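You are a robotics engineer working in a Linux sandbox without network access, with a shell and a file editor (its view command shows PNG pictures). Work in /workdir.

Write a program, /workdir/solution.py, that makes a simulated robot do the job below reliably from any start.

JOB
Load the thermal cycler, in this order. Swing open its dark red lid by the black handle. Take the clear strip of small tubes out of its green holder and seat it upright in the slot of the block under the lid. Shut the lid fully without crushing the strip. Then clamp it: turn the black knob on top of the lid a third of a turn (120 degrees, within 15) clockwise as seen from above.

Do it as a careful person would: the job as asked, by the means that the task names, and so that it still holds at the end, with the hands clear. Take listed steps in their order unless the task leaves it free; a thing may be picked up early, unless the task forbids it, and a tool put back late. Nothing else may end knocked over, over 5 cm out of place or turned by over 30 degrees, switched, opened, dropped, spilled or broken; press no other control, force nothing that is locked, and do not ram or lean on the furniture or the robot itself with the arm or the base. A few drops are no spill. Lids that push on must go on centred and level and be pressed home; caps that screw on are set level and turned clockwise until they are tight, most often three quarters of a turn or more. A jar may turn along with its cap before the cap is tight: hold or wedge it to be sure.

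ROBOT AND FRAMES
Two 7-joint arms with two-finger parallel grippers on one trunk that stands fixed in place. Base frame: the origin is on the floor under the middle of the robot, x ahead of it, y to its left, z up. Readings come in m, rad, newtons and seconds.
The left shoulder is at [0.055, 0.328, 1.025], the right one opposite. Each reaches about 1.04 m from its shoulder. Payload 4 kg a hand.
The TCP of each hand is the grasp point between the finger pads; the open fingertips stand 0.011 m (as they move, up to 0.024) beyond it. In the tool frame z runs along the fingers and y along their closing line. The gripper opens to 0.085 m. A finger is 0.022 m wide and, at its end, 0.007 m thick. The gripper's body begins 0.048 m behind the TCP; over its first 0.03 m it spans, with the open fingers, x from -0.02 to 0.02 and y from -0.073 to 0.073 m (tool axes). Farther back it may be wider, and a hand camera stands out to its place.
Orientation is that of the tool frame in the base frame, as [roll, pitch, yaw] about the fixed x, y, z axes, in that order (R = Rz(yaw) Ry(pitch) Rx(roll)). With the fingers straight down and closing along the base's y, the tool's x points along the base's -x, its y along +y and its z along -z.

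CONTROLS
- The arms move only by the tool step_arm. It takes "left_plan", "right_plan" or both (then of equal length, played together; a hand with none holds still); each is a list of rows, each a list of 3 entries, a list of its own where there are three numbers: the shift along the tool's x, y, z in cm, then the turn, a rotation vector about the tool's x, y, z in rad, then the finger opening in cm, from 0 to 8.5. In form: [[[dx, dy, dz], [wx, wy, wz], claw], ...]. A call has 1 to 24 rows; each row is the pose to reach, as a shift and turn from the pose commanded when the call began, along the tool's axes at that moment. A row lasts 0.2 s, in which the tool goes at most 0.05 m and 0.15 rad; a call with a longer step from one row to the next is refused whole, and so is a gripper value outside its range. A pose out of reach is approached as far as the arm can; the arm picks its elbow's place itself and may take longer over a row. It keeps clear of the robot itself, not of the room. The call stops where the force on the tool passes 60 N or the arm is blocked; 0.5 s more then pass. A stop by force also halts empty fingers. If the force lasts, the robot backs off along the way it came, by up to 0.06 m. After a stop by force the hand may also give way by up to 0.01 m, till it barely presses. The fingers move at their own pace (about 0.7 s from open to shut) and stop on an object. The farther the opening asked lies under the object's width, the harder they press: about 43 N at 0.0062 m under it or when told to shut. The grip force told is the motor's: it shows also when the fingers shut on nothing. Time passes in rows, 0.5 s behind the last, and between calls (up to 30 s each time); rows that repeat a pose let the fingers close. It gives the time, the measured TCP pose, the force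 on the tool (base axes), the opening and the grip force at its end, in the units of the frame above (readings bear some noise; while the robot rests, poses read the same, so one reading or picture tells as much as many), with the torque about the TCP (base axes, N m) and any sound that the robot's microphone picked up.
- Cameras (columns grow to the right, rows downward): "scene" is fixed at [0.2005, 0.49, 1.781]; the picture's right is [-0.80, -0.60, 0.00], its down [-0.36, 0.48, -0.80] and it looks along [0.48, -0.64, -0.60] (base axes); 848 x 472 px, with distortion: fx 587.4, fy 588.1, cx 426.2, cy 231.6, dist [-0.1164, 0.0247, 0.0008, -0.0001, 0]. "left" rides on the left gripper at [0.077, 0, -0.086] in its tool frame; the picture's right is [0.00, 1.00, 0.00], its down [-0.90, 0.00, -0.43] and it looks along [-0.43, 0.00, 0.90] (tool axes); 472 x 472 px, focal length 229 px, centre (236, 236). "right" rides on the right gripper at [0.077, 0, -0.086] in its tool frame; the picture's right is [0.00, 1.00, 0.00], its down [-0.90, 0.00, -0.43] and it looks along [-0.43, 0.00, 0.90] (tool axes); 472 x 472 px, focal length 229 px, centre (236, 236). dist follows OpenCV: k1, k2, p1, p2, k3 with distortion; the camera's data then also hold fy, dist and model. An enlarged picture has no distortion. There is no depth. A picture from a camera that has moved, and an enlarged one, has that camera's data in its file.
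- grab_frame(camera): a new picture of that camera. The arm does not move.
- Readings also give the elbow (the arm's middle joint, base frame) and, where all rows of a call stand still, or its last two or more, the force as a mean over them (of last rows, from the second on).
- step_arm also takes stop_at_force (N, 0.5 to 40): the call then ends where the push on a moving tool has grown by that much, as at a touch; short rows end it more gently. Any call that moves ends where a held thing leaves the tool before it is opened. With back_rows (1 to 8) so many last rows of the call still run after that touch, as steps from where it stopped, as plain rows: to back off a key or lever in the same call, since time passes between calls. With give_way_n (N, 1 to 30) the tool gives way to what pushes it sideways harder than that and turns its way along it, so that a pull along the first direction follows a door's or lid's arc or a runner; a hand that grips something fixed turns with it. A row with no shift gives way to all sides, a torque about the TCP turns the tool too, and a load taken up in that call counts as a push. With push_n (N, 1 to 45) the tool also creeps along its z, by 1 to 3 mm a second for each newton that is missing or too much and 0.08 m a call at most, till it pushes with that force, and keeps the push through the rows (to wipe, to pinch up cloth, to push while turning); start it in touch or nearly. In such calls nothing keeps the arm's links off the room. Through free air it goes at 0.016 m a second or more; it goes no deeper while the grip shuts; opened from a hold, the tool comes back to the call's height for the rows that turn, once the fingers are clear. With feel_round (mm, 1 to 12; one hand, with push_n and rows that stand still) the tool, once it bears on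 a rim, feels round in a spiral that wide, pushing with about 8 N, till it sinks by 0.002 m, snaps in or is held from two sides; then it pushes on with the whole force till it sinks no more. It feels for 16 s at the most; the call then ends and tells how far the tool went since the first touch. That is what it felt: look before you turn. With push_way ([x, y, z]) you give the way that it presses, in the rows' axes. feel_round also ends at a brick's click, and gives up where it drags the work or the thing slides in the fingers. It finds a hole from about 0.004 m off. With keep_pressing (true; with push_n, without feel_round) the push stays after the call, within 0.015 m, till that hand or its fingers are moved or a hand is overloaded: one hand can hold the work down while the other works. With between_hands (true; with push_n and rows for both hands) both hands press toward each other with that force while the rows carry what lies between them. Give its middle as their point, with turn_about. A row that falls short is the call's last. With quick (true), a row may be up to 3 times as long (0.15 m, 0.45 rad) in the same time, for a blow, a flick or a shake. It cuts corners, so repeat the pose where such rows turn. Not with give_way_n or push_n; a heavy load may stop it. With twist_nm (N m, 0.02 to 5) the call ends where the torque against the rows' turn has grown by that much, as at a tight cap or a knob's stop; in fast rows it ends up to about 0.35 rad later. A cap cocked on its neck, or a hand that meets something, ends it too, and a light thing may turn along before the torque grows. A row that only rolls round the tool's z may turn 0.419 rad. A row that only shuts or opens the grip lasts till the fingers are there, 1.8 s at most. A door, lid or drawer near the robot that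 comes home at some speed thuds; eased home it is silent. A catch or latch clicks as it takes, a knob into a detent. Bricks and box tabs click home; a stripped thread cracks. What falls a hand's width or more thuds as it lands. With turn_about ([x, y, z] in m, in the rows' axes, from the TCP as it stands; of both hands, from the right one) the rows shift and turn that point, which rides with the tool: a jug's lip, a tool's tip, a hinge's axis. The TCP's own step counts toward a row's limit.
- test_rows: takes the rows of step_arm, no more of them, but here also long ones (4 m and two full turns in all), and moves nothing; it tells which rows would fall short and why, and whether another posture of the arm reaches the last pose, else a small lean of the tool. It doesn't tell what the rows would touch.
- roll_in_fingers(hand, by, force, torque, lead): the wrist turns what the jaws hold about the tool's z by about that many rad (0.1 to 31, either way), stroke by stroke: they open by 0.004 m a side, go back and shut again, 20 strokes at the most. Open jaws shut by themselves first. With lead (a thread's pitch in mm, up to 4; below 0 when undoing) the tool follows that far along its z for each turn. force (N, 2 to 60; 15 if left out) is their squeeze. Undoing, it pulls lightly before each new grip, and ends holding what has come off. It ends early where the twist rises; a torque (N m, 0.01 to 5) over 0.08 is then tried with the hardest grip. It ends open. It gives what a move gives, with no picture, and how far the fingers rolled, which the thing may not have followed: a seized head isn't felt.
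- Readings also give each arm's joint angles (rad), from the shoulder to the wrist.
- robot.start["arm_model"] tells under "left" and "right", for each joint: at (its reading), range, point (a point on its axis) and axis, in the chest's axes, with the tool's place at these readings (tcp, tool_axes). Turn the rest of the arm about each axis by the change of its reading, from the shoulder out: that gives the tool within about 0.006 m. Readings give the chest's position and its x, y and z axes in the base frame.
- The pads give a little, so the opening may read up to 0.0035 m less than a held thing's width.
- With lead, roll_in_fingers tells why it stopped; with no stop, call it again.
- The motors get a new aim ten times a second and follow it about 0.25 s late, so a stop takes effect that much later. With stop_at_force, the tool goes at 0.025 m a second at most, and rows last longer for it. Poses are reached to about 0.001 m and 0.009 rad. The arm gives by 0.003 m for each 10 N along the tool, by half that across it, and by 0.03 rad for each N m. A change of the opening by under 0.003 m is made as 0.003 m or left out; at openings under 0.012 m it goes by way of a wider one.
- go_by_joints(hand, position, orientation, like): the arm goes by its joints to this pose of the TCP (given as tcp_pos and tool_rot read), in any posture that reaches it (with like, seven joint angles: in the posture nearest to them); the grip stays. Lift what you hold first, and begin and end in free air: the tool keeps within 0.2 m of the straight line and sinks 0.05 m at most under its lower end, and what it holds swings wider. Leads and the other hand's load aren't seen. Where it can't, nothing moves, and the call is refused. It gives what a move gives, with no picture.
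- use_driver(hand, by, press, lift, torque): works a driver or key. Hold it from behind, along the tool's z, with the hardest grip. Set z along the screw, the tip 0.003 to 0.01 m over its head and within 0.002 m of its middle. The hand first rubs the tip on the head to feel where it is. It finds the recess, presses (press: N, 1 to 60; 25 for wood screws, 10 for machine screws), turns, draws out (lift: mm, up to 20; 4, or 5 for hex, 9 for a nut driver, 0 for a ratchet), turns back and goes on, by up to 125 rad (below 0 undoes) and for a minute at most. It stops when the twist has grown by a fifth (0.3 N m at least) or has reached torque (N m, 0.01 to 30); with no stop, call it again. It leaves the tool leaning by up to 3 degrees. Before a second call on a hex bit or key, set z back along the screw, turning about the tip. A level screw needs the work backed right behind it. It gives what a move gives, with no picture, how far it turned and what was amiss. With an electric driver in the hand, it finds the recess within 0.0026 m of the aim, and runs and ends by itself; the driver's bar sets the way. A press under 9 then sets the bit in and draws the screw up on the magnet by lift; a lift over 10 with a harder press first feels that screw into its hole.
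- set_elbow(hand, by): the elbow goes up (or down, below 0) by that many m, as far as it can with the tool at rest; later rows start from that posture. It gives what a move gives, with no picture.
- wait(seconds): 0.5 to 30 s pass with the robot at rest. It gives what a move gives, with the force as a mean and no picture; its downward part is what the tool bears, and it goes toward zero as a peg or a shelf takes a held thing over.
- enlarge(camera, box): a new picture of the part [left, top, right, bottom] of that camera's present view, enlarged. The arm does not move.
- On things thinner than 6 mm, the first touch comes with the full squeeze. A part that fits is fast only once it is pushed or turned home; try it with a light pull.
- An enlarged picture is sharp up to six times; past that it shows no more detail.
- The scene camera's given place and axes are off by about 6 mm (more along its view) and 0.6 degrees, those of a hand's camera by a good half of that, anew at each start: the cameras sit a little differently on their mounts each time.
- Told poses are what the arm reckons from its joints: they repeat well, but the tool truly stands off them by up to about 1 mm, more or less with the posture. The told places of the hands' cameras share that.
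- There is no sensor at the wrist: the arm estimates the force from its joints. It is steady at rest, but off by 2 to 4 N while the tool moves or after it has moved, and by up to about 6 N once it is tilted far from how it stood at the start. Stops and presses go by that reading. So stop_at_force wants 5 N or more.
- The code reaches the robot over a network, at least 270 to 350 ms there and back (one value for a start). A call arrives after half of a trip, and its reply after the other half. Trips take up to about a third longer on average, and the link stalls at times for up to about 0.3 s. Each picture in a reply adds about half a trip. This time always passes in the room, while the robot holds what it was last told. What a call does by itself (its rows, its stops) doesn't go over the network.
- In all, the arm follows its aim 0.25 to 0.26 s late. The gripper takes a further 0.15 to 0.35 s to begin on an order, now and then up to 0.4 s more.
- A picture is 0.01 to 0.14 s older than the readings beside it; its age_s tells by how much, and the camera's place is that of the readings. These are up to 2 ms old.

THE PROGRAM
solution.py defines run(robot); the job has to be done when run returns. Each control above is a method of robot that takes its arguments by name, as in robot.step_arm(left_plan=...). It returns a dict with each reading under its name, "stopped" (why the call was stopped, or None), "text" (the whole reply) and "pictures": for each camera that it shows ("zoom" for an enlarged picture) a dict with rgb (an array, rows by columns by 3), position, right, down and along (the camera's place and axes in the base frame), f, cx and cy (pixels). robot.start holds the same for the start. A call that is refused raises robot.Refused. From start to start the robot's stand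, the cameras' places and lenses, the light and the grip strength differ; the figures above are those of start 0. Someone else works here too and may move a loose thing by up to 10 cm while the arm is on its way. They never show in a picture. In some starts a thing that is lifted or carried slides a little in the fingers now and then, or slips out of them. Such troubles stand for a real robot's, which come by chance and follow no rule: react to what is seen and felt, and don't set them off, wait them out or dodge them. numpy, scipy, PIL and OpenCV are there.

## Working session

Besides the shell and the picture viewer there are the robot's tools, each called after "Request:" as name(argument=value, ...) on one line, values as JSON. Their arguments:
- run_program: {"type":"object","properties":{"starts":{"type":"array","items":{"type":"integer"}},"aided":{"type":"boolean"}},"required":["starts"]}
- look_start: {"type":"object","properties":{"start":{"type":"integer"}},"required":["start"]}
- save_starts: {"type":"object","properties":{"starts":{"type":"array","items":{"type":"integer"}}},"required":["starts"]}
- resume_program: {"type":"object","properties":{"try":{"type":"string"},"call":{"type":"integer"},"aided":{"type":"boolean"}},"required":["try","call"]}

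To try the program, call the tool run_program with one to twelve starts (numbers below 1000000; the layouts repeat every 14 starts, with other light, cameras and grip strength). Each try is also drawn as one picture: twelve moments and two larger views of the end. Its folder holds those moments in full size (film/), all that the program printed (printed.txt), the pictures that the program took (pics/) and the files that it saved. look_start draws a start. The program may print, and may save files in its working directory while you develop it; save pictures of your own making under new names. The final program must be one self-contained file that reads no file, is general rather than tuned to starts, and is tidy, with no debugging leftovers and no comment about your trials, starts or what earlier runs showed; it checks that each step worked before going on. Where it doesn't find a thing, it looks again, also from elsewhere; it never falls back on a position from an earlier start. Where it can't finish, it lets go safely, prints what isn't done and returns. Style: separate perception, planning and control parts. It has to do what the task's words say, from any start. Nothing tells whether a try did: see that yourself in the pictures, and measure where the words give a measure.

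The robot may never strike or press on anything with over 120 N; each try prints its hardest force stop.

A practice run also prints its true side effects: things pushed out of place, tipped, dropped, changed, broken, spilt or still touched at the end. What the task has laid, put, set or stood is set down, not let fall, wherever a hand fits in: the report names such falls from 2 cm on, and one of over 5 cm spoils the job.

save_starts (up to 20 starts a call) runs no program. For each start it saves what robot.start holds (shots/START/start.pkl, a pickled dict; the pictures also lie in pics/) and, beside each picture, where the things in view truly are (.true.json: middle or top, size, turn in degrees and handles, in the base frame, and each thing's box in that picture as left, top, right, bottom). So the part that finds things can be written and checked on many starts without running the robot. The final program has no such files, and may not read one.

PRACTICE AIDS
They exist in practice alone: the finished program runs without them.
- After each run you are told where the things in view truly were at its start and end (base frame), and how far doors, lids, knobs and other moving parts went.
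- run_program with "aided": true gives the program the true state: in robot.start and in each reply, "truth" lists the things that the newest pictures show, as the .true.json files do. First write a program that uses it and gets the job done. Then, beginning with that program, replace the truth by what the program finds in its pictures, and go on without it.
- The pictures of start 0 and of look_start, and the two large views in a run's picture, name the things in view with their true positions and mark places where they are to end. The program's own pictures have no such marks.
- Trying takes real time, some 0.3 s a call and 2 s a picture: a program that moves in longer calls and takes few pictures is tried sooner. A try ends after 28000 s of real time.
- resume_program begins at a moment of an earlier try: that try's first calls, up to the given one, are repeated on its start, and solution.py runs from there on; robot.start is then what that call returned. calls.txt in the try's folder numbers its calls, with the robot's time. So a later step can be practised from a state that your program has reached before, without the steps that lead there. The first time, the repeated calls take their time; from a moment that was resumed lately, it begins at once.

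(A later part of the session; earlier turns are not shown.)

Request:
run_program(starts=[50,51,52,53,54,55,56,57,58,59,60,61])

```text
start 50: the program ran to its end; ended at 214 s after 105 calls; force stops 0; side effects: none; picture: runs/029_start50/film.png
truly, at the start (base frame, m): cycler lid middle [0.899, 0.14, 1.078], turned to -0.0 degrees (shut 0.0, open 95.0); reaction tube strip middle [0.61, -0.1, 0.929], turned -90.0 degrees; cycler clamp knob middle [0.9, 0.14, 1.108], turned to 0.0 degrees (shut 0.0, open 120.0); cuvette middle [0.64, 0.346, 0.939], turned -90.0 degrees; cuvette middle [0.64, 0.382, 0.939], turned -90.0 degrees; cuvette middle [0.64, 0.418, 0.939], turned -90.0 degrees; cuvette rack middle [0.64, 0.4, 0.921], turned -90.0 degrees; cuvette middle [0.64, 0.454, 0.939], turned -90.0 degrees; cycler cycles dial middle [0.693, 0.22, 0.981], turned to 0.0 degrees (shut 0.0, open 120.0); strip holder middle [0.61, -0.1, 0.917], turned -90.0 degrees; cycler start button middle [0.702, 0.145, 0.98], slid to -0.0 (shut 0.0, open 0.004); gel tank volts dial middle [0.77, -0.425, 0.985], turned to 0.0 degrees (shut 0.0, open 120.0); cycler stop button middle [0.702, 0.095, 0.98], slid to -0.0 (shut 0.0, open 0.004); gel tank lid middle [0.795, -0.3, 0.976], turned to -0.0 degrees (shut 0.0, open 105.0)
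truly, at the end (base frame, m): cycler lid middle [0.899, 0.14, 1.078], turned to -0.0 degrees (shut 0.0, open 95.0); reaction tube strip middle [0.891, 0.141, 1.058], turned -90.0 degrees; cycler block top [0.89, 0.14, 1.043], turned -90.0 degrees; cycler clamp knob middle [0.9, 0.14, 1.108], turned to 119.4 degrees (shut 0.0, open 120.0); cycler start button middle [0.702, 0.145, 0.98], slid to -0.0 (shut 0.0, open 0.004); cycler stop button middle [0.702, 0.095, 0.98], slid to -0.0 (shut 0.0, open 0.004); cycler cycles dial middle [0.693, 0.22, 0.981], turned to 0.0 degrees (shut 0.0, open 120.0); cycler power switch middle [0.703, 0.042, 0.983], turned to 7.0 degrees (shut -7.0, open 7.0); thermal cycler middle [0.86, 0.14, 0.982], turned -90.0 degrees; strip holder middle [0.61, -0.1, 0.917], turned -90.0 degrees; tip box lid middle [0.95, 0.35, 0.962], turned -82.0 degrees; glass beaker middle [0.9, -0.11, 0.965], turned -90.0 degrees; pipette tip box middle [0.95, 0.35, 0.936], turned -82.0 degrees; gel tray middle [0.64, -0.66, 0.925], turned -90.0 degrees
truly, parts that move: cycler lid turns from 0 (shut) to 95 (open) degrees: -0 at the start, -0 to 78.2 on the way, -0 at the end; cycler clamp knob turns from 0 (shut) to 120 (open) degrees: 0 at the start, 0 to 119.4 on the way, 119.4 at the end; cycler cycles dial turns from 0 (shut) to 120 (open) degrees: 0 at the start, 0 to 0 on the way, 0 at the end; cycler start button slides from 0 (shut) to 4 (open) mm: -0 at the start, -0 to -0 on the way, -0 at the end; gel tank volts dial turns from 0 (shut) to 120 (open) degrees: 0 at the start, 0 to 0 on the way, 0 at the end; cycler stop button slides from 0 (shut) to 4 (open) mm: -0 at the start, -0 to -0 on the way, -0 at the end; gel tank lid turns from 0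 (shut) to 105 (open) degrees: -0 at the start, -0 to -0 on the way, -0 at the end; cycler power switch turns from -7 (shut) to 7 (open) degrees: 7 at the start, 7 to 7 on the way, 7 at the end
The strip is seated, and the lid is shut and clamped.

start 51: the program ran to its end; ended at 164 s after 79 calls; force stops 0; side effects: none; picture: runs/029_start51/film.png
truly, at the start (base frame, m): cycler lid middle [0.849, 0.09, 1.078], turned to -0.0 degrees (shut 0.0, open 95.0); reaction tube strip middle [0.56, -0.15, 0.929], turned -90.0 degrees; cycler clamp knob middle [0.85, 0.09, 1.108], turned to 0.0 degrees (shut 0.0, open 120.0); cuvette middle [0.59, 0.332, 0.939], turned -90.0 degrees; cuvette middle [0.59, 0.368, 0.939], turned -90.0 degrees; cuvette middle [0.59, 0.296, 0.939], turned -90.0 degrees; cuvette middle [0.59, 0.404, 0.939], turned -90.0 degrees; cuvette rack middle [0.59, 0.35, 0.921], turned -90.0 degrees; strip holder middle [0.56, -0.15, 0.917], turned -90.0 degrees; cycler cycles dial middle [0.643, 0.17, 0.981], turned to 0.0 degrees (shut 0.0, open 120.0); gel tank volts dial middle [0.72, -0.475, 0.985], turned to 0.0 degrees (shut 0.0, open 120.0); gel tank lid middle [0.745, -0.35, 0.976], turned to -0.0 degrees (shut 0.0, open 105.0); photometer read button middle [0.635, 0.62, 0.961], slid to -0.0 (shut 0.0, open 0.004); gel tank run button middle [0.72, -0.54, 0.978], slid to -0.0 (shut 0.0, open 0.004)
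truly, at the end (base frame, m): cycler lid middle [0.849, 0.09, 1.078], turned to -0.0 degrees (shut 0.0, open 95.0); reaction tube strip middle [0.84, 0.09, 1.058], turned -90.0 degrees; cycler block top [0.84, 0.09, 1.043], turned -90.0 degrees; cycler clamp knob middle [0.85, 0.09, 1.108], turned to 120.0 degrees (shut 0.0, open 120.0); cycler start button middle [0.652, 0.095, 0.98], slid to -0.0 (shut 0.0, open 0.004); cycler stop button middle [0.652, 0.045, 0.98], slid to -0.0 (shut 0.0, open 0.004); cycler cycles dial middle [0.643, 0.17, 0.981], turned to 0.0 degrees (shut 0.0, open 120.0); cycler power switch middle [0.653, -0.008, 0.983], turned to 7.0 degrees (shut -7.0, open 7.0); thermal cycler middle [0.81, 0.09, 0.982], turned -90.0 degrees; strip holder middle [0.56, -0.15, 0.917], turned -90.0 degrees; tip box lid middle [0.9, 0.3, 0.962], turned -82.0 degrees; glass beaker middle [0.85, -0.16, 0.965], turned -90.0 degrees; pipette tip box middle [0.9, 0.3, 0.936], turned -82.0 degrees; gel tray middle [0.59, -0.71, 0.925], turned -90.0 degrees
truly, parts that move: cycler lid turns from 0 (shut) to 95 (open) degrees: -0 at the start, -0 to 78.2 on the way, -0 at the end; cycler clamp knob turns from 0 (shut) to 120 (open) degrees: 0 at the start, 0 to 120 on the way, 120 at the end; cycler cycles dial turns from 0 (shut) to 120 (open) degrees: 0 at the start, 0 to 0 on the way, 0 at the end; gel tank volts dial turns from 0 (shut) to 120 (open) degrees: 0 at the start, 0 to 0 on the way, 0 at the end; gel tank lid turns from 0 (shut) to 105 (open) degrees: -0 at the start, -0 to -0 on the way, -0 at the end; photometer read button slides from 0 (shut) to 4 (open) mm: -0 at the start, -0 to -0 on the way, -0 at the end; gel tank run button slides from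 0 (shut) to 4 (open) mm: -0 at the start, -0 to -0 on the way, -0 at the end; cycler start button slides from 0 (shut) to 4 (open) mm: -0 at the start, -0 to -0 on the way, -0 at the end
The strip is seated, and the lid is shut and clamped.

start 52: the program ran to its end; ended at 161 s after 81 calls; force stops 0; side effects: none; picture: runs/029_start52/film.png
truly, at the start (base frame, m): cycler lid middle [0.899, 0.09, 1.078], turned to -0.0 degrees (shut 0.0, open 95.0); reaction tube strip middle [0.61, -0.15, 0.929], turned -90.0 degrees; cycler clamp knob middle [0.9, 0.09, 1.108], turned to 0.0 degrees (shut 0.0, open 120.0); cuvette middle [0.64, 0.332, 0.939], turned -90.0 degrees; cuvette middle [0.64, 0.368, 0.939], turned -90.0 degrees; cuvette middle [0.64, 0.296, 0.939], turned -90.0 degrees; cuvette middle [0.64, 0.404, 0.939], turned -90.0 degrees; cuvette rack middle [0.64, 0.35, 0.921], turned -90.0 degrees; strip holder middle [0.61, -0.15, 0.917], turned -90.0 degrees; cycler cycles dial middle [0.693, 0.17, 0.981], turned to 0.0 degrees (shut 0.0, open 120.0); photometer power switch middle [0.696, 0.53, 0.97], turned to 7.0 degrees (shut -7.0, open 7.0); cycler start button middle [0.702, 0.095, 0.98], slid to -0.0 (shut 0.0, open 0.004); gel tank volts dial middle [0.77, -0.475, 0.985], turned to 0.0 degrees (shut 0.0, open 120.0); gel tank lid middle [0.795, -0.35, 0.976], turned to -0.0 degrees (shut 0.0, open 105.0)
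truly, at the end (base frame, m): cycler lid middle [0.899, 0.09, 1.078], turned to -0.0 degrees (shut 0.0, open 95.0); reaction tube strip middle [0.89, 0.089, 1.058], turned -90.0 degrees; cycler block top [0.89, 0.09, 1.043], turned -90.0 degrees; cycler clamp knob middle [0.9, 0.09, 1.108], turned to 118.8 degrees (shut 0.0, open 120.0); cycler start button middle [0.702, 0.095, 0.98], slid to -0.0 (shut 0.0, open 0.004); cycler stop button middle [0.702, 0.045, 0.98], slid to -0.0 (shut 0.0, open 0.004); cycler cycles dial middle [0.693, 0.17, 0.981], turned to 0.0 degrees (shut 0.0, open 120.0); cycler power switch middle [0.703, -0.008, 0.983], turned to 7.0 degrees (shut -7.0, open 7.0); thermal cycler middle [0.86, 0.09, 0.982], turned -90.0 degrees; cuvette middle [0.64, 0.296, 0.939], turned -90.0 degrees; tip box lid middle [0.95, 0.3, 0.962], turned -82.0 degrees; strip holder middle [0.61, -0.15, 0.917], turned -90.0 degrees; cuvette rack middle [0.64, 0.35, 0.921], turned -90.0 degrees; glass beaker middle [0.9, -0.16, 0.965], turned -90.0 degrees; pipette tip box middle [0.95, 0.3, 0.936], turned -82.0 degrees
truly, parts that move: cycler lid turns from 0 (shut) to 95 (open) degrees: -0 at the start, -0 to 77.1 on the way, -0 at the end; cycler clamp knob turns from 0 (shut) to 120 (open) degrees: 0 at the start, 0 to 118.8 on the way, 118.8 at the end; cycler cycles dial turns from 0 (shut) to 120 (open) degrees: 0 at the start, 0 to 0 on the way, 0 at the end; photometer power switch turns from -7 (shut) to 7 (open) degrees: 7 at the start, 7 to 7 on the way, 7 at the end; cycler start button slides from 0 (shut) to 4 (open) mm: -0 at the start, -0 to -0 on the way, -0 at the end; gel tank volts dial turns from 0 (shut) to 120 (open) degrees: 0 at the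 start, 0 to 0 on the way, 0 at the end; gel tank lid turns from 0 (shut) to 105 (open) degrees: -0 at the start, -0 to -0 on the way, -0 at the end; cycler stop button slides from 0 (shut) to 4 (open) mm: -0 at the start, -0 to -0 on the way, -0 at the end
The strip is seated, and the lid is shut and clamped.

start 53: the program ran to its end; ended at 169 s after 86 calls; force stops 0; side effects: none; picture: runs/029_start53/film.png
truly, at the start (base frame, m): cycler lid middle [0.899, 0.14, 1.078], turned to -0.0 degrees (shut 0.0, open 95.0); reaction tube strip middle [0.61, -0.1, 0.929], turned -90.0 degrees; cycler clamp knob middle [0.9, 0.14, 1.108], turned to 0.0 degrees (shut 0.0, open 120.0); cuvette middle [0.64, 0.346, 0.939], turned -90.0 degrees; cuvette middle [0.64, 0.382, 0.939], turned -90.0 degrees; cuvette middle [0.64, 0.418, 0.939], turned -90.0 degrees; cuvette rack middle [0.64, 0.4, 0.921], turned -90.0 degrees; cuvette middle [0.64, 0.454, 0.939], turned -90.0 degrees; cycler cycles dial middle [0.693, 0.22, 0.981], turned to 0.0 degrees (shut 0.0, open 120.0); strip holder middle [0.61, -0.1, 0.917], turned -90.0 degrees; cycler start button middle [0.702, 0.145, 0.98], slid to -0.0 (shut 0.0, open 0.004); cycler stop button middle [0.702, 0.095, 0.98], slid to -0.0 (shut 0.0, open 0.004); photometer power switch middle [0.696, 0.58, 0.97], turned to 7.0 degrees (shut -7.0, open 7.0); gel tank lid middle [0.795, -0.3, 0.976], turned to -0.0 degrees (shut 0.0, open 105.0)
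truly, at the end (base frame, m): cycler lid middle [0.899, 0.14, 1.078], turned to -0.0 degrees (shut 0.0, open 95.0); reaction tube strip middle [0.89, 0.14, 1.058], turned -90.0 degrees; cycler block top [0.89, 0.14, 1.043], turned -90.0 degrees; cycler clamp knob middle [0.9, 0.14, 1.108], turned to 120.0 degrees (shut 0.0, open 120.0); cycler start button middle [0.702, 0.145, 0.98], slid to -0.0 (shut 0.0, open 0.004); cycler stop button middle [0.702, 0.095, 0.98], slid to -0.0 (shut 0.0, open 0.004); cycler cycles dial middle [0.693, 0.22, 0.981], turned to 0.0 degrees (shut 0.0, open 120.0); cycler power switch middle [0.703, 0.042, 0.983], turned to 7.0 degrees (shut -7.0, open 7.0); thermal cycler middle [0.86, 0.14, 0.982], turned -90.0 degrees; cuvette middle [0.64, 0.346, 0.939], turned -90.0 degrees; strip holder middle [0.61, -0.1, 0.917], turned -90.0 degrees; cuvette rack middle [0.64, 0.4, 0.921], turned -90.0 degrees; tip box lid middle [0.95, 0.35, 0.962], turned -82.0 degrees; glass beaker middle [0.9, -0.11, 0.965], turned -90.0 degrees; pipette tip box middle [0.95, 0.35, 0.936], turned -82.0 degrees; gel tray middle [0.64, -0.66, 0.925], turned -90.0 degrees
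truly, parts that move: cycler lid turns from 0 (shut) to 95 (open) degrees: -0 at the start, -0 to 77.6 on the way, -0 at the end; cycler clamp knob turns from 0 (shut) to 120 (open) degrees: 0 at the start, 0 to 120 on the way, 120 at the end; cycler cycles dial turns from 0 (shut) to 120 (open) degrees: 0 at the start, 0 to 0 on the way, 0 at the end; cycler start button slides from 0 (shut) to 4 (open) mm: -0 at the start, -0 to -0 on the way, -0 at the end; cycler stop button slides from 0 (shut) to 4 (open) mm: -0 at the start, -0 to -0 on the way, -0 at the end; photometer power switch turns from -7 (shut) to 7 (open) degrees: 7 at the start, 7 to 7 on the way, 7 at the end; gel tank lid turns from 0 (shut) to 105 (open) degrees: -0 at the start, -0 to -0 on the way, -0 at the end; cycler power switch turns from -7 (shut) to 7 (open) degrees: 7 at the start, 7 to 7 on the way, 7 at the end
The strip is seated, and the lid is shut and clamped.

start 54: the program ran to its end; ended at 157 s after 80 calls; force stops 0; side effects: none; picture: runs/029_start54/film.png
truly, at the start (base frame, m): cycler lid middle [0.899, 0.14, 1.078], turned to -0.0 degrees (shut 0.0, open 95.0); reaction tube strip middle [0.61, -0.1, 0.929], turned -90.0 degrees; cycler clamp knob middle [0.9, 0.14, 1.108], turned to 0.0 degrees (shut 0.0, open 120.0); cuvette middle [0.64, 0.346, 0.939], turned -90.0 degrees; cuvette middle [0.64, 0.382, 0.939], turned -90.0 degrees; cuvette middle [0.64, 0.418, 0.939], turned -90.0 degrees; cuvette rack middle [0.64, 0.4, 0.921], turned -90.0 degrees; cuvette middle [0.64, 0.454, 0.939], turned -90.0 degrees; cycler cycles dial middle [0.693, 0.22, 0.981], turned to 0.0 degrees (shut 0.0, open 120.0); strip holder middle [0.61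, -0.1, 0.917], turned -90.0 degrees; cycler start button middle [0.702, 0.145, 0.98], slid to -0.0 (shut 0.0, open 0.004); gel tank volts dial middle [0.77, -0.425, 0.985], turned to 0.0 degrees (shut 0.0, open 120.0); cycler stop button middle [0.702, 0.095, 0.98], slid to -0.0 (shut 0.0, open 0.004); gel tank lid middle [0.795, -0.3, 0.976], turned to -0.0 degrees (shut 0.0, open 105.0)
truly, at the end (base frame, m): cycler lid middle [0.899, 0.14, 1.078], turned to -0.0 degrees (shut 0.0, open 95.0); reaction tube strip middle [0.89, 0.141, 1.058], turned -90.0 degrees; cycler block top [0.89, 0.14, 1.043], turned -90.0 degrees; cycler clamp knob middle [0.9, 0.14, 1.108], turned to 119.9 degrees (shut 0.0, open 120.0); cycler start button middle [0.702, 0.145, 0.98], slid to -0.0 (shut 0.0, open 0.004); cycler stop button middle [0.702, 0.095, 0.98], slid to -0.0 (shut 0.0, open 0.004); cycler cycles dial middle [0.693, 0.22, 0.981], turned to 0.0 degrees (shut 0.0, open 120.0); cycler power switch middle [0.703, 0.042, 0.983], turned to 7.0 degrees (shut -7.0, open 7.0); thermal cycler middle [0.86, 0.14, 0.982], turned -90.0 degrees; cuvette middle [0.64, 0.346, 0.939], turned -90.0 degrees; cuvette middle [0.64, 0.382, 0.939], turned -90.0 degrees; tip box lid middle [0.95, 0.35, 0.962], turned -82.0 degrees; cuvette middle [0.64, 0.418, 0.939], turned -90.0 degrees; cuvette rack middle [0.64, 0.4, 0.921], turned -90.0 degrees; strip holder middle [0.61, -0.1, 0.917], turned -90.0 degrees; glass beaker middle [0.9, -0.11, 0.965], turned -90.0 degrees
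truly, parts that move: cycler lid turns from 0 (shut) to 95 (open) degrees: -0 at the start, -0 to 78.7 on the way, -0 at the end; cycler clamp knob turns from 0 (shut) to 120 (open) degrees: 0 at the start, 0 to 119.9 on the way, 119.9 at the end; cycler cycles dial turns from 0 (shut) to 120 (open) degrees: 0 at the start, 0 to 0 on the way, 0 at the end; cycler start button slides from 0 (shut) to 4 (open) mm: -0 at the start, -0 to -0 on the way, -0 at the end; gel tank volts dial turns from 0 (shut) to 120 (open) degrees: 0 at the start, 0 to 0 on the way, 0 at the end; cycler stop button slides from 0 (shut) to 4 (open) mm: -0 at the start, -0 to -0 on the way, -0 at the end; gel tank lid turns from 0 (shut) to 105 (open) degrees: -0 at the start, -0 to -0 on the way, -0 at the end; cycler power switch turns from -7 (shut) to 7 (open) degrees: 7 at the start, 7 to 7 on the way, 7 at the end
The strip is seated, and the lid is shut and clamped.

start 55: the program ran to its end; ended at 156 s after 80 calls; force stops 0; side effects: none; picture: runs/029_start55/film.png
truly, at the start (base frame, m): cycler lid middle [0.899, 0.14, 1.078], turned to -0.0 degrees (shut 0.0, open 95.0); reaction tube strip middle [0.61, -0.1, 0.929], turned -90.0 degrees; cycler clamp knob middle [0.9, 0.14, 1.108], turned to 0.0 degrees (shut 0.0, open 120.0); cuvette middle [0.64, 0.346, 0.939], turned -90.0 degrees; cuvette middle [0.64, 0.382, 0.939], turned -90.0 degrees; cuvette middle [0.64, 0.418, 0.939], turned -90.0 degrees; cuvette rack middle [0.64, 0.4, 0.921], turned -90.0 degrees; cuvette middle [0.64, 0.454, 0.939], turned -90.0 degrees; cycler cycles dial middle [0.693, 0.22, 0.981], turned to 0.0 degrees (shut 0.0, open 120.0); strip holder middle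 [0.61, -0.1, 0.917], turned -90.0 degrees; cycler start button middle [0.702, 0.145, 0.98], slid to -0.0 (shut 0.0, open 0.004); cycler stop button middle [0.702, 0.095, 0.98], slid to -0.0 (shut 0.0, open 0.004); photometer power switch middle [0.696, 0.58, 0.97], turned to 7.0 degrees (shut -7.0, open 7.0); gel tank lid middle [0.795, -0.3, 0.976], turned to -0.0 degrees (shut 0.0, open 105.0)
truly, at the end (base frame, m): cycler lid middle [0.899, 0.14, 1.079], turned to 0.4 degrees (shut 0.0, open 95.0); reaction tube strip middle [0.89, 0.14, 1.058], turned -90.0 degrees; cycler block top [0.89, 0.14, 1.043], turned -90.0 degrees; cycler clamp knob middle [0.9, 0.14, 1.109], turned to 119.9 degrees (shut 0.0, open 120.0); cycler start button middle [0.702, 0.145, 0.98], slid to -0.0 (shut 0.0, open 0.004); cycler stop button middle [0.702, 0.095, 0.98], slid to -0.0 (shut 0.0, open 0.004); cycler cycles dial middle [0.693, 0.22, 0.981], turned to 0.0 degrees (shut 0.0, open 120.0); cycler power switch middle [0.703, 0.042, 0.983], turned to 7.0 degrees (shut -7.0, open 7.0); thermal cycler middle [0.86, 0.14, 0.982], turned -90.0 degrees; cuvette middle [0.64, 0.346, 0.939], turned -90.0 degrees; strip holder middle [0.61, -0.1, 0.917], turned -90.0 degrees; tip box lid middle [0.95, 0.35, 0.962], turned -82.0 degrees; cuvette rack middle [0.64, 0.4, 0.921], turned -90.0 degrees; glass beaker middle [0.9, -0.11, 0.965], turned -90.0 degrees; pipette tip box middle [0.95, 0.35, 0.936], turned -82.0 degrees; gel tray middle [0.64, -0.66, 0.925], turned -90.0 degrees
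truly, parts that move: cycler lid turns from 0 (shut) to 95 (open) degrees: -0 at the start, -0 to 77.6 on the way, 0.4 at the end; cycler clamp knob turns from 0 (shut) to 120 (open) degrees: 0 at the start, 0 to 119.9 on the way, 119.9 at the end; cycler cycles dial turns from 0 (shut) to 120 (open) degrees: 0 at the start, 0 to 0 on the way, 0 at the end; cycler start button slides from 0 (shut) to 4 (open) mm: -0 at the start, -0 to -0 on the way, -0 at the end; cycler stop button slides from 0 (shut) to 4 (open) mm: -0 at the start, -0 to -0 on the way, -0 at the end; photometer power switch turns from -7 (shut) to 7 (open) degrees: 7 at the start, 7 to 7 on the way, 7 at the end; gel tank lid turns from 0 (shut) to 105 (open) degrees: -0 at the start, -0 to -0 on the way, -0 at the end; cycler power switch turns from -7 (shut) to 7 (open) degrees: 7 at the start, 7 to 7 on the way, 7 at the end
The strip is seated, and the lid is shut and clamped.

start 56: the program ran to its end; ended at 160 s after 80 calls; force stops 0; side effects: none; picture: runs/029_start56/film.png
truly, at the start (base frame, m): cycler lid middle [0.849, 0.09, 1.078], turned to -0.0 degrees (shut 0.0, open 95.0); reaction tube strip middle [0.56, -0.15, 0.929], turned -90.0 degrees; cycler clamp knob middle [0.85, 0.09, 1.108], turned to 0.0 degrees (shut 0.0, open 120.0); cuvette middle [0.59, 0.332, 0.939], turned -90.0 degrees; cuvette middle [0.59, 0.368, 0.939], turned -90.0 degrees; cuvette middle [0.59, 0.296, 0.939], turned -90.0 degrees; cuvette middle [0.59, 0.404, 0.939], turned -90.0 degrees; cuvette rack middle [0.59, 0.35, 0.921], turned -90.0 degrees; strip holder middle [0.56, -0.15, 0.917], turned -90.0 degrees; cycler cycles dial middle [0.643, 0.17, 0.981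], turned to 0.0 degrees (shut 0.0, open 120.0); cycler start button middle [0.652, 0.095, 0.98], slid to -0.0 (shut 0.0, open 0.004); gel tank volts dial middle [0.72, -0.475, 0.985], turned to 0.0 degrees (shut 0.0, open 120.0); gel tank lid middle [0.745, -0.35, 0.976], turned to -0.0 degrees (shut 0.0, open 105.0); cycler stop button middle [0.652, 0.045, 0.98], slid to -0.0 (shut 0.0, open 0.004); gel tank run button middle [0.72, -0.54, 0.978], slid to -0.0 (shut 0.0, open 0.004)
truly, at the end (base frame, m): cycler lid middle [0.849, 0.09, 1.078], turned to -0.0 degrees (shut 0.0, open 95.0); reaction tube strip middle [0.84, 0.09, 1.058], turned -90.0 degrees; cycler block top [0.84, 0.09, 1.043], turned -90.0 degrees; cycler clamp knob middle [0.85, 0.09, 1.108], turned to 119.8 degrees (shut 0.0, open 120.0); cycler start button middle [0.652, 0.095, 0.98], slid to -0.0 (shut 0.0, open 0.004); cycler stop button middle [0.652, 0.045, 0.98], slid to -0.0 (shut 0.0, open 0.004); cycler cycles dial middle [0.643, 0.17, 0.981], turned to 0.0 degrees (shut 0.0, open 120.0); cycler power switch middle [0.653, -0.008, 0.983], turned to 7.0 degrees (shut -7.0, open 7.0); thermal cycler middle [0.81, 0.09, 0.982], turned -90.0 degrees; cuvette middle [0.59, 0.296, 0.939], turned -90.0 degrees; cuvette middle [0.59, 0.332, 0.939], turned -90.0 degrees; strip holder middle [0.56, -0.15, 0.917], turned -90.0 degrees; tip box lid middle [0.9, 0.3, 0.962], turned -82.0 degrees; cuvette middle [0.59, 0.368, 0.939], turned -90.0 degrees; cuvette rack middle [0.59, 0.35, 0.921], turned -90.0 degrees; glass beaker middle [0.85, -0.16, 0.965], turned -90.0 degrees
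truly, parts that move: cycler lid turns from 0 (shut) to 95 (open) degrees: -0 at the start, -0 to 77.4 on the way, -0 at the end; cycler clamp knob turns from 0 (shut) to 120 (open) degrees: 0 at the start, 0 to 119.8 on the way, 119.8 at the end; cycler cycles dial turns from 0 (shut) to 120 (open) degrees: 0 at the start, 0 to 0 on the way, 0 at the end; cycler start button slides from 0 (shut) to 4 (open) mm: -0 at the start, -0 to -0 on the way, -0 at the end; gel tank volts dial turns from 0 (shut) to 120 (open) degrees: 0 at the start, 0 to 0 on the way, 0 at the end; gel tank lid turns from 0 (shut) to 105 (open) degrees: -0 at the start, -0 to -0 on the way, -0 at the end; cycler stop button slides from 0 (shut) to 4 (open) mm: -0 at the start, -0 to -0 on the way, -0 at the end; gel tank run button slides from 0 (shut) to 4 (open) mm: -0 at the start, -0 to -0 on the way, -0 at the end
The strip is seated, and the lid is shut and clamped.

start 57: the program ran to its end; ended at 161 s after 79 calls; force stops 0; side effects: none; picture: runs/029_start57/film.png
truly, at the start (base frame, m): cycler lid middle [0.899, 0.09, 1.078], turned to -0.0 degrees (shut 0.0, open 95.0); reaction tube strip middle [0.61, -0.15, 0.929], turned -90.0 degrees; cycler clamp knob middle [0.9, 0.09, 1.108], turned to 0.0 degrees (shut 0.0, open 120.0); cuvette middle [0.64, 0.332, 0.939], turned -90.0 degrees; cuvette middle [0.64, 0.368, 0.939], turned -90.0 degrees; cuvette middle [0.64, 0.296, 0.939], turned -90.0 degrees; cuvette middle [0.64, 0.404, 0.939], turned -90.0 degrees; cuvette rack middle [0.64, 0.35, 0.921], turned -90.0 degrees; strip holder middle [0.61, -0.15, 0.917], turned -90.0 degrees; cycler cycles dial middle [0.693, 0.17, 0.981], turned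 to 0.0 degrees (shut 0.0, open 120.0); photometer power switch middle [0.696, 0.53, 0.97], turned to 7.0 degrees (shut -7.0, open 7.0); cycler start button middle [0.702, 0.095, 0.98], slid to -0.0 (shut 0.0, open 0.004); gel tank volts dial middle [0.77, -0.475, 0.985], turned to 0.0 degrees (shut 0.0, open 120.0); gel tank lid middle [0.795, -0.35, 0.976], turned to -0.0 degrees (shut 0.0, open 105.0)
truly, at the end (base frame, m): cycler lid middle [0.899, 0.09, 1.078], turned to -0.0 degrees (shut 0.0, open 95.0); reaction tube strip middle [0.89, 0.09, 1.058], turned -90.0 degrees; cycler block top [0.89, 0.09, 1.043], turned -90.0 degrees; cycler clamp knob middle [0.9, 0.09, 1.108], turned to 120.0 degrees (shut 0.0, open 120.0); cycler start button middle [0.702, 0.095, 0.98], slid to -0.0 (shut 0.0, open 0.004); cycler stop button middle [0.702, 0.045, 0.98], slid to -0.0 (shut 0.0, open 0.004); cycler cycles dial middle [0.693, 0.17, 0.981], turned to 0.0 degrees (shut 0.0, open 120.0); cycler power switch middle [0.703, -0.008, 0.983], turned to 7.0 degrees (shut -7.0, open 7.0); thermal cycler middle [0.86, 0.09, 0.982], turned -90.0 degrees; cuvette middle [0.64, 0.296, 0.939], turned -90.0 degrees; cuvette middle [0.64, 0.332, 0.939], turned -90.0 degrees; tip box lid middle [0.95, 0.3, 0.962], turned -82.0 degrees; strip holder middle [0.61, -0.15, 0.917], turned -90.0 degrees; cuvette middle [0.64, 0.368, 0.939], turned -90.0 degrees; cuvette rack middle [0.64, 0.35, 0.921], turned -90.0 degrees; glass beaker middle [0.9, -0.16, 0.965], turned -90.0 degrees
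truly, parts that move: cycler lid turns from 0 (shut) to 95 (open) degrees: -0 at the start, -0 to 77.7 on the way, -0 at the end; cycler clamp knob turns from 0 (shut) to 120 (open) degrees: 0 at the start, 0 to 120 on the way, 120 at the end; cycler cycles dial turns from 0 (shut) to 120 (open) degrees: 0 at the start, 0 to 0 on the way, 0 at the end; photometer power switch turns from -7 (shut) to 7 (open) degrees: 7 at the start, 7 to 7 on the way, 7 at the end; cycler start button slides from 0 (shut) to 4 (open) mm: -0 at the start, -0 to -0 on the way, -0 at the end; gel tank volts dial turns from 0 (shut) to 120 (open) degrees: 0 at the start, 0 to 0 on the way, 0 at the end; gel tank lid turns from 0 (shut) to 105 (open) degrees: -0 at the start, -0 to -0 on the way, -0 at the end; cycler stop button slides from 0 (shut) to 4 (open) mm: -0 at the start, -0 to -0 on the way, -0 at the end
The strip is seated, and the lid is shut and clamped.

start 58: the program ran to its end; ended at 158 s after 79 calls; force stops 0; side effects: none; picture: runs/029_start58/film.png
truly, at the start (base frame, m): cycler lid middle [0.899, 0.14, 1.078], turned to -0.0 degrees (shut 0.0, open 95.0); reaction tube strip middle [0.61, -0.1, 0.929], turned -90.0 degrees; cycler clamp knob middle [0.9, 0.14, 1.108], turned to 0.0 degrees (shut 0.0, open 120.0); cuvette middle [0.64, 0.346, 0.939], turned -90.0 degrees; cuvette middle [0.64, 0.382, 0.939], turned -90.0 degrees; cuvette middle [0.64, 0.418, 0.939], turned -90.0 degrees; cuvette rack middle [0.64, 0.4, 0.921], turned -90.0 degrees; cuvette middle [0.64, 0.454, 0.939], turned -90.0 degrees; cycler cycles dial middle [0.693, 0.22, 0.981], turned to 0.0 degrees (shut 0.0, open 120.0); strip holder middle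 [0.61, -0.1, 0.917], turned -90.0 degrees; cycler start button middle [0.702, 0.145, 0.98], slid to -0.0 (shut 0.0, open 0.004); cycler stop button middle [0.702, 0.095, 0.98], slid to -0.0 (shut 0.0, open 0.004); photometer power switch middle [0.696, 0.58, 0.97], turned to 7.0 degrees (shut -7.0, open 7.0); gel tank lid middle [0.795, -0.3, 0.976], turned to -0.0 degrees (shut 0.0, open 105.0)
truly, at the end (base frame, m): cycler lid middle [0.899, 0.14, 1.078], turned to -0.0 degrees (shut 0.0, open 95.0); reaction tube strip middle [0.891, 0.141, 1.058], turned -90.0 degrees; cycler block top [0.89, 0.14, 1.043], turned -90.0 degrees; cycler clamp knob middle [0.9, 0.14, 1.108], turned to 120.0 degrees (shut 0.0, open 120.0); cycler start button middle [0.702, 0.145, 0.98], slid to -0.0 (shut 0.0, open 0.004); cycler stop button middle [0.702, 0.095, 0.98], slid to -0.0 (shut 0.0, open 0.004); cycler cycles dial middle [0.693, 0.22, 0.981], turned to 0.0 degrees (shut 0.0, open 120.0); cycler power switch middle [0.703, 0.042, 0.983], turned to 7.0 degrees (shut -7.0, open 7.0); thermal cycler middle [0.86, 0.14, 0.982], turned -90.0 degrees; cuvette middle [0.64, 0.346, 0.939], turned -90.0 degrees; cuvette middle [0.64, 0.382, 0.939], turned -90.0 degrees; tip box lid middle [0.95, 0.35, 0.962], turned -82.0 degrees; strip holder middle [0.61, -0.1, 0.917], turned -90.0 degrees; cuvette middle [0.64, 0.418, 0.939], turned -90.0 degrees; cuvette rack middle [0.64, 0.4, 0.921], turned -90.0 degrees; glass beaker middle [0.9, -0.11, 0.965], turned -90.0 degrees
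truly, parts that move: cycler lid turns from 0 (shut) to 95 (open) degrees: -0 at the start, -0 to 79.3 on the way, -0 at the end; cycler clamp knob turns from 0 (shut) to 120 (open) degrees: 0 at the start, 0 to 120 on the way, 120 at the end; cycler cycles dial turns from 0 (shut) to 120 (open) degrees: 0 at the start, 0 to 0 on the way, 0 at the end; cycler start button slides from 0 (shut) to 4 (open) mm: -0 at the start, -0 to -0 on the way, -0 at the end; cycler stop button slides from 0 (shut) to 4 (open) mm: -0 at the start, -0 to -0 on the way, -0 at the end; photometer power switch turns from -7 (shut) to 7 (open) degrees: 7 at the start, 7 to 7 on the way, 7 at the end; gel tank lid turns from 0 (shut) to 105 (open) degrees: -0 at the start, -0 to -0 on the way, -0 at the end; cycler power switch turns from -7 (shut) to 7 (open) degrees: 7 at the start, 7 to 7 on the way, 7 at the end
The strip is seated, and the lid is shut and clamped.

start 59: the program ran to its end; ended at 162 s after 80 calls; force stops 0; side effects: none; picture: runs/029_start59/film.png
truly, at the start (base frame, m): cycler lid middle [0.849, 0.09, 1.078], turned to -0.0 degrees (shut 0.0, open 95.0); reaction tube strip middle [0.56, -0.15, 0.929], turned -90.0 degrees; cycler clamp knob middle [0.85, 0.09, 1.108], turned to 0.0 degrees (shut 0.0, open 120.0); cuvette middle [0.59, 0.332, 0.939], turned -90.0 degrees; cuvette middle [0.59, 0.368, 0.939], turned -90.0 degrees; cuvette middle [0.59, 0.296, 0.939], turned -90.0 degrees; cuvette middle [0.59, 0.404, 0.939], turned -90.0 degrees; cuvette rack middle [0.59, 0.35, 0.921], turned -90.0 degrees; strip holder middle [0.56, -0.15, 0.917], turned -90.0 degrees; cycler cycles dial middle [0.643, 0.17, 0.981],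 turned to 0.0 degrees (shut 0.0, open 120.0); cycler start button middle [0.652, 0.095, 0.98], slid to -0.0 (shut 0.0, open 0.004); gel tank volts dial middle [0.72, -0.475, 0.985], turned to 0.0 degrees (shut 0.0, open 120.0); gel tank lid middle [0.745, -0.35, 0.976], turned to -0.0 degrees (shut 0.0, open 105.0); photometer read button middle [0.635, 0.62, 0.961], slid to -0.0 (shut 0.0, open 0.004); cycler stop button middle [0.652, 0.045, 0.98], slid to -0.0 (shut 0.0, open 0.004); gel tank run button middle [0.72, -0.54, 0.978], slid to -0.0 (shut 0.0, open 0.004)
truly, at the end (base frame, m): cycler lid middle [0.849, 0.09, 1.078], turned to -0.0 degrees (shut 0.0, open 95.0); reaction tube strip middle [0.84, 0.09, 1.058], turned -90.0 degrees; cycler block top [0.84, 0.09, 1.043], turned -90.0 degrees; cycler clamp knob middle [0.85, 0.09, 1.108], turned to 119.3 degrees (shut 0.0, open 120.0); cycler start button middle [0.652, 0.095, 0.98], slid to -0.0 (shut 0.0, open 0.004); cycler stop button middle [0.652, 0.045, 0.98], slid to -0.0 (shut 0.0, open 0.004); cycler cycles dial middle [0.643, 0.17, 0.981], turned to 0.0 degrees (shut 0.0, open 120.0); cycler power switch middle [0.653, -0.008, 0.983], turned to 7.0 degrees (shut -7.0, open 7.0); thermal cycler middle [0.81, 0.09, 0.982], turned -90.0 degrees; strip holder middle [0.56, -0.15, 0.917], turned -90.0 degrees; tip box lid middle [0.9, 0.3, 0.962], turned -82.0 degrees; glass beaker middle [0.85, -0.16, 0.965], turned -90.0 degrees; pipette tip box middle [0.9, 0.3, 0.936], turned -82.0 degrees; gel tray middle [0.59, -0.71, 0.925], turned -90.0 degrees
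truly, parts that move: cycler lid turns from 0 (shut) to 95 (open) degrees: -0 at the start, -0 to 77.6 on the way, -0 at the end; cycler clamp knob turns from 0 (shut) to 120 (open) degrees: 0 at the start, 0 to 119.3 on the way, 119.3 at the end; cycler cycles dial turns from 0 (shut) to 120 (open) degrees: 0 at the start, 0 to 0 on the way, 0 at the end; cycler start button slides from 0 (shut) to 4 (open) mm: -0 at the start, -0 to -0 on the way, -0 at the end; gel tank volts dial turns from 0 (shut) to 120 (open) degrees: 0 at the start, 0 to 0 on the way, 0 at the end; gel tank lid turns from 0 (shut) to 105 (open) degrees: -0 at the start, -0 to -0 on the way, -0 at the end; photometer read button slides from 0 (shut) to 4 (open) mm: -0 at the start, -0 to -0 on the way, -0 at the end; cycler stop button slides from 0 (shut) to 4 (open) mm: -0 at the start, -0 to -0 on the way, -0 at the end
The strip is seated, and the lid is shut and clamped.

start 60: the program ran to its end; ended at 160 s after 82 calls; force stops 0; side effects: none; picture: runs/029_start60/film.png
truly, at the start (base frame, m): cycler lid middle [0.899, 0.09, 1.078], turned to -0.0 degrees (shut 0.0, open 95.0); reaction tube strip middle [0.61, -0.15, 0.929], turned -90.0 degrees; cycler clamp knob middle [0.9, 0.09, 1.108], turned to 0.0 degrees (shut 0.0, open 120.0); cuvette middle [0.64, 0.332, 0.939], turned -90.0 degrees; cuvette middle [0.64, 0.368, 0.939], turned -90.0 degrees; cuvette middle [0.64, 0.296, 0.939], turned -90.0 degrees; cuvette middle [0.64, 0.404, 0.939], turned -90.0 degrees; cuvette rack middle [0.64, 0.35, 0.921], turned -90.0 degrees; strip holder middle [0.61, -0.15, 0.917], turned -90.0 degrees; cycler cycles dial middle [0.693, 0.17, 0.981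], turned to 0.0 degrees (shut 0.0, open 120.0); photometer power switch middle [0.696, 0.53, 0.97], turned to 7.0 degrees (shut -7.0, open 7.0); cycler start button middle [0.702, 0.095, 0.98], slid to -0.0 (shut 0.0, open 0.004); gel tank volts dial middle [0.77, -0.475, 0.985], turned to 0.0 degrees (shut 0.0, open 120.0); gel tank lid middle [0.795, -0.35, 0.976], turned to -0.0 degrees (shut 0.0, open 105.0)
truly, at the end (base frame, m): cycler lid middle [0.899, 0.09, 1.078], turned to -0.0 degrees (shut 0.0, open 95.0); reaction tube strip middle [0.89, 0.09, 1.058], turned -90.0 degrees; cycler block top [0.89, 0.09, 1.043], turned -90.0 degrees; cycler clamp knob middle [0.9, 0.09, 1.108], turned to 119.2 degrees (shut 0.0, open 120.0); cycler start button middle [0.702, 0.095, 0.98], slid to -0.0 (shut 0.0, open 0.004); cycler stop button middle [0.702, 0.045, 0.98], slid to -0.0 (shut 0.0, open 0.004); cycler cycles dial middle [0.693, 0.17, 0.981], turned to 0.0 degrees (shut 0.0, open 120.0); cycler power switch middle [0.703, -0.008, 0.983], turned to 7.0 degrees (shut -7.0, open 7.0); thermal cycler middle [0.86, 0.09, 0.982], turned -90.0 degrees; tip box lid middle [0.95, 0.3, 0.962], turned -82.0 degrees; strip holder middle [0.61, -0.15, 0.917], turned -90.0 degrees; glass beaker middle [0.9, -0.16, 0.965], turned -90.0 degrees; pipette tip box middle [0.95, 0.3, 0.936], turned -82.0 degrees
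truly, parts that move: cycler lid turns from 0 (shut) to 95 (open) degrees: -0 at the start, -0 to 77.9 on the way, -0 at the end; cycler clamp knob turns from 0 (shut) to 120 (open) degrees: 0 at the start, 0 to 119.2 on the way, 119.2 at the end; cycler cycles dial turns from 0 (shut) to 120 (open) degrees: 0 at the start, 0 to 0 on the way, 0 at the end; photometer power switch turns from -7 (shut) to 7 (open) degrees: 7 at the start, 7 to 7 on the way, 7 at the end; cycler start button slides from 0 (shut) to 4 (open) mm: -0 at the start, -0 to -0 on the way, -0 at the end; gel tank volts dial turns from 0 (shut) to 120 (open) degrees: 0 at the start, 0 to 0 on the way, 0 at the end; gel tank lid turns from 0 (shut) to 105 (open) degrees: -0 at the start, -0 to -0 on the way, -0 at the end; cycler stop button slides from 0 (shut) to 4 (open) mm: -0 at the start, -0 to -0 on the way, -0 at the end
The strip is seated, and the lid is shut and clamped.

start 61: the program ran to its end; ended at 163 s after 79 calls; force stops 0; side effects: none; picture: runs/029_start61/film.png
truly, at the start (base frame, m): cycler lid middle [0.899, 0.14, 1.078], turned to -0.0 degrees (shut 0.0, open 95.0); reaction tube strip middle [0.61, -0.1, 0.929], turned -90.0 degrees; cycler clamp knob middle [0.9, 0.14, 1.108], turned to 0.0 degrees (shut 0.0, open 120.0); cuvette middle [0.64, 0.346, 0.939], turned -90.0 degrees; cuvette middle [0.64, 0.382, 0.939], turned -90.0 degrees; cuvette middle [0.64, 0.418, 0.939], turned -90.0 degrees; cuvette rack middle [0.64, 0.4, 0.921], turned -90.0 degrees; cuvette middle [0.64, 0.454, 0.939], turned -90.0 degrees; cycler cycles dial middle [0.693, 0.22, 0.981], turned to 0.0 degrees (shut 0.0, open 120.0); strip holder middle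 [0.61, -0.1, 0.917], turned -90.0 degrees; cycler start button middle [0.702, 0.145, 0.98], slid to -0.0 (shut 0.0, open 0.004); gel tank volts dial middle [0.77, -0.425, 0.985], turned to 0.0 degrees (shut 0.0, open 120.0); cycler stop button middle [0.702, 0.095, 0.98], slid to -0.0 (shut 0.0, open 0.004); gel tank lid middle [0.795, -0.3, 0.976], turned to -0.0 degrees (shut 0.0, open 105.0)
truly, at the end (base frame, m): cycler lid middle [0.899, 0.14, 1.078], turned to -0.0 degrees (shut 0.0, open 95.0); reaction tube strip middle [0.891, 0.139, 1.058], turned -90.0 degrees; cycler block top [0.89, 0.14, 1.043], turned -90.0 degrees; cycler clamp knob middle [0.9, 0.14, 1.108], turned to 119.8 degrees (shut 0.0, open 120.0); cycler start button middle [0.702, 0.145, 0.98], slid to -0.0 (shut 0.0, open 0.004); cycler stop button middle [0.702, 0.095, 0.98], slid to -0.0 (shut 0.0, open 0.004); cycler cycles dial middle [0.693, 0.22, 0.981], turned to 0.0 degrees (shut 0.0, open 120.0); cycler power switch middle [0.703, 0.042, 0.983], turned to 7.0 degrees (shut -7.0, open 7.0); thermal cycler middle [0.86, 0.14, 0.982], turned -90.0 degrees; cuvette middle [0.64, 0.346, 0.939], turned -90.0 degrees; cuvette middle [0.64, 0.382, 0.939], turned -90.0 degrees; tip box lid middle [0.95, 0.35, 0.962], turned -82.0 degrees; cuvette middle [0.64, 0.418, 0.939], turned -90.0 degrees; cuvette rack middle [0.64, 0.4, 0.921], turned -90.0 degrees; strip holder middle [0.61, -0.1, 0.917], turned -90.0 degrees; glass beaker middle [0.9, -0.11, 0.965], turned -90.0 degrees
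truly, parts that move: cycler lid turns from 0 (shut) to 95 (open) degrees: -0 at the start, -0 to 78.4 on the way, -0 at the end; cycler clamp knob turns from 0 (shut) to 120 (open) degrees: 0 at the start, 0 to 119.8 on the way, 119.8 at the end; cycler cycles dial turns from 0 (shut) to 120 (open) degrees: 0 at the start, 0 to 0 on the way, 0 at the end; cycler start button slides from 0 (shut) to 4 (open) mm: -0 at the start, -0 to -0 on the way, -0 at the end; gel tank volts dial turns from 0 (shut) to 120 (open) degrees: 0 at the start, 0 to 0 on the way, 0 at the end; cycler stop button slides from 0 (shut) to 4 (open) mm: -0 at the start, -0 to -0 on the way, -0 at the end; gel tank lid turns from 0 (shut) to 105 (open) degrees: -0 at the start, -0 to -0 on the way, -0 at the end; cycler power switch turns from -7 (shut) to 7 (open) degrees: 7 at the start, 7 to 7 on the way, 7 at the end
The strip is seated, and the lid is shut and clamped.
```

```bash
cd /workdir/runs/028_start47/pics; python -c "
import cv2,numpy as np
ims=[cv2.imread(f) for f in ['033_left.png','034_scene.png','036_left.png','039_left.png']]
ims=[cv2.resize(i,(int(i.shape[1]*300/i.shape[0]),300)) for i in ims]
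cv2.imwrite('/workdir/my/a.png',np.hstack(ims))"
```

```text
(no output)
```

View /workdir/my/a.png

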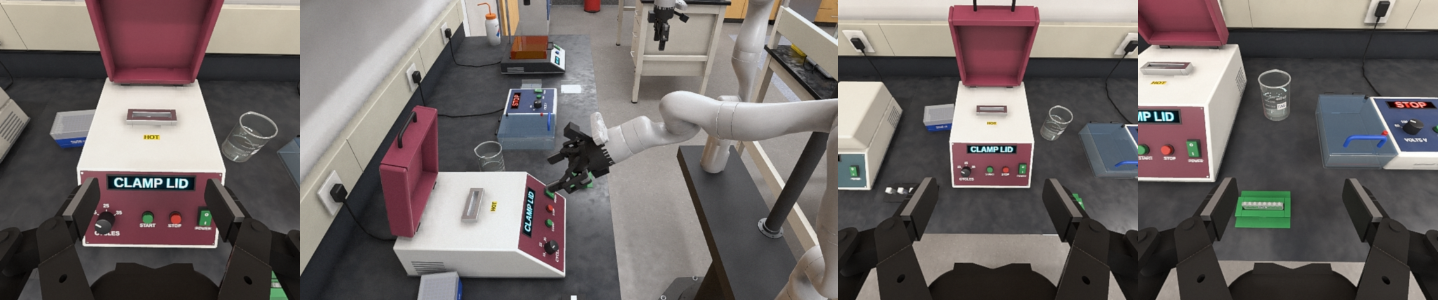

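View /workdir/runs/029_start50/film.png

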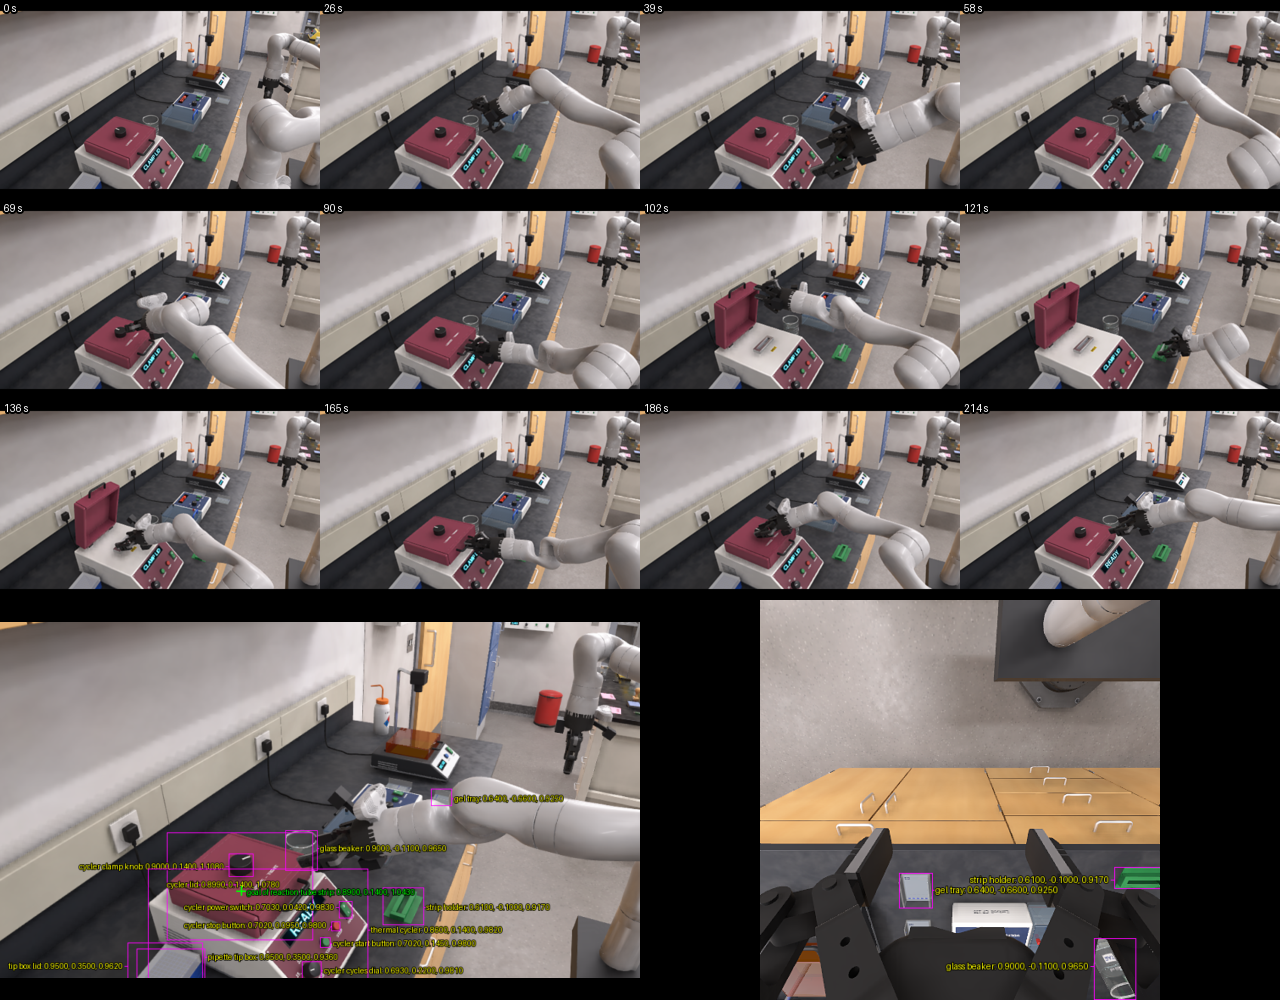

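```bash
cd /workdir/runs; for s in 51 50 53 52 60 55; do echo -n "$s: "; awk '{c=substr($4,1,1); printf "%s", c}' 029_start$s/calls.txt; echo; done; ls 029_start50/pics/*.png | xargs -n1 basename | tr '\n' ' '; echo; ls 029_start53/pics/*.png | xargs -n1 basename | tr '\n' ' '; echo; ls 029_start55/pics/*.png | xargs -n1 basename | tr '\n' ' '; ls 029_start55/film
```

```text
51: gggsesesesesesssssssesesgsgesessessesesesssssesgsessssssssessesssssssessssssses
50: gggsesesesesgsgsgsgsesesesesgsesesesesesssssssesesgsgesessessesesesssssesgsessssssssessesssssssessssssses
53: gggsesesesesesssssssesesggsgesessessesesesssssesgsessssssssesesesessesssssssessssssses
52: gggsesesesesesssssssesesgsgesessessesesesssssesgsesessssssssessesssssssessssssses
60: gggsesesesesesssssssesesggsgsgesessessesesesssssesgsessssssssessesssssssessssssses
55: gggsesesesesesssssssesesggsgesessessesesesssssesgsessssssssessesssssssessssssses
000_left.png 000_right.png 000_scene.png 004_left.png 006_zoom.png 009_zoom.png 011_zoom.png 014_zoom.png 016_left.png 019_left.png 022_left.png 024_left.png 027_zoom.png 029_zoom.png 032_zoom.png 035_zoom.png 037_left.png 040_zoom.png 043_zoom.png 045_zoom.png 048_zoom.png 050_zoom.png 062_zoom.png 064_zoom.png 067_left.png 069_left.png 070_zoom.png 073_zoom.png 076_zoom.png 080_zoom.png 083_zoom.png 085_zoom.png 092_zoom.png 098_zoom.png 108_zoom.png 112_zoom.png 122_zoom.png 131_zoom.png 
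000_left.png 000_right.png 000_scene.png 004_left.png 006_zoom.png 009_zoom.png 011_zoom.png 014_zoom.png 016_zoom.png 028_zoom.png 030_zoom.png 033_left.png 034_scene.png 036_left.png 037_zoom.png 040_zoom.png 043_zoom.png 047_zoom.png 050_zoom.png 052_zoom.png 060_zoom.png 065_zoom.png 077_zoom.png 080_zoom.png 082_zoom.png 084_zoom.png 088_zoom.png 098_zoom.png 108_zoom.png 
000_left.png 000_right.png 000_scene.png 004_left.png 006_zoom.png 009_zoom.png 011_zoom.png 015_zoom.png 017_zoom.png 027_zoom.png 030_zoom.png 032_left.png 033_scene.png 035_left.png 036_zoom.png 039_zoom.png 042_zoom.png 046_zoom.png 049_zoom.png 051_zoom.png 058_zoom.png 064_zoom.png 076_zoom.png 080_zoom.png 089_zoom.png 099_zoom.png 00_0s.png
01_16s.png
02_27s.png
03_43s.png
04_54s.png
05_67s.png
06_90s.png
07_103s.png
08_116s.png
09_132s.png
10_147s.png
11_156s.png
```

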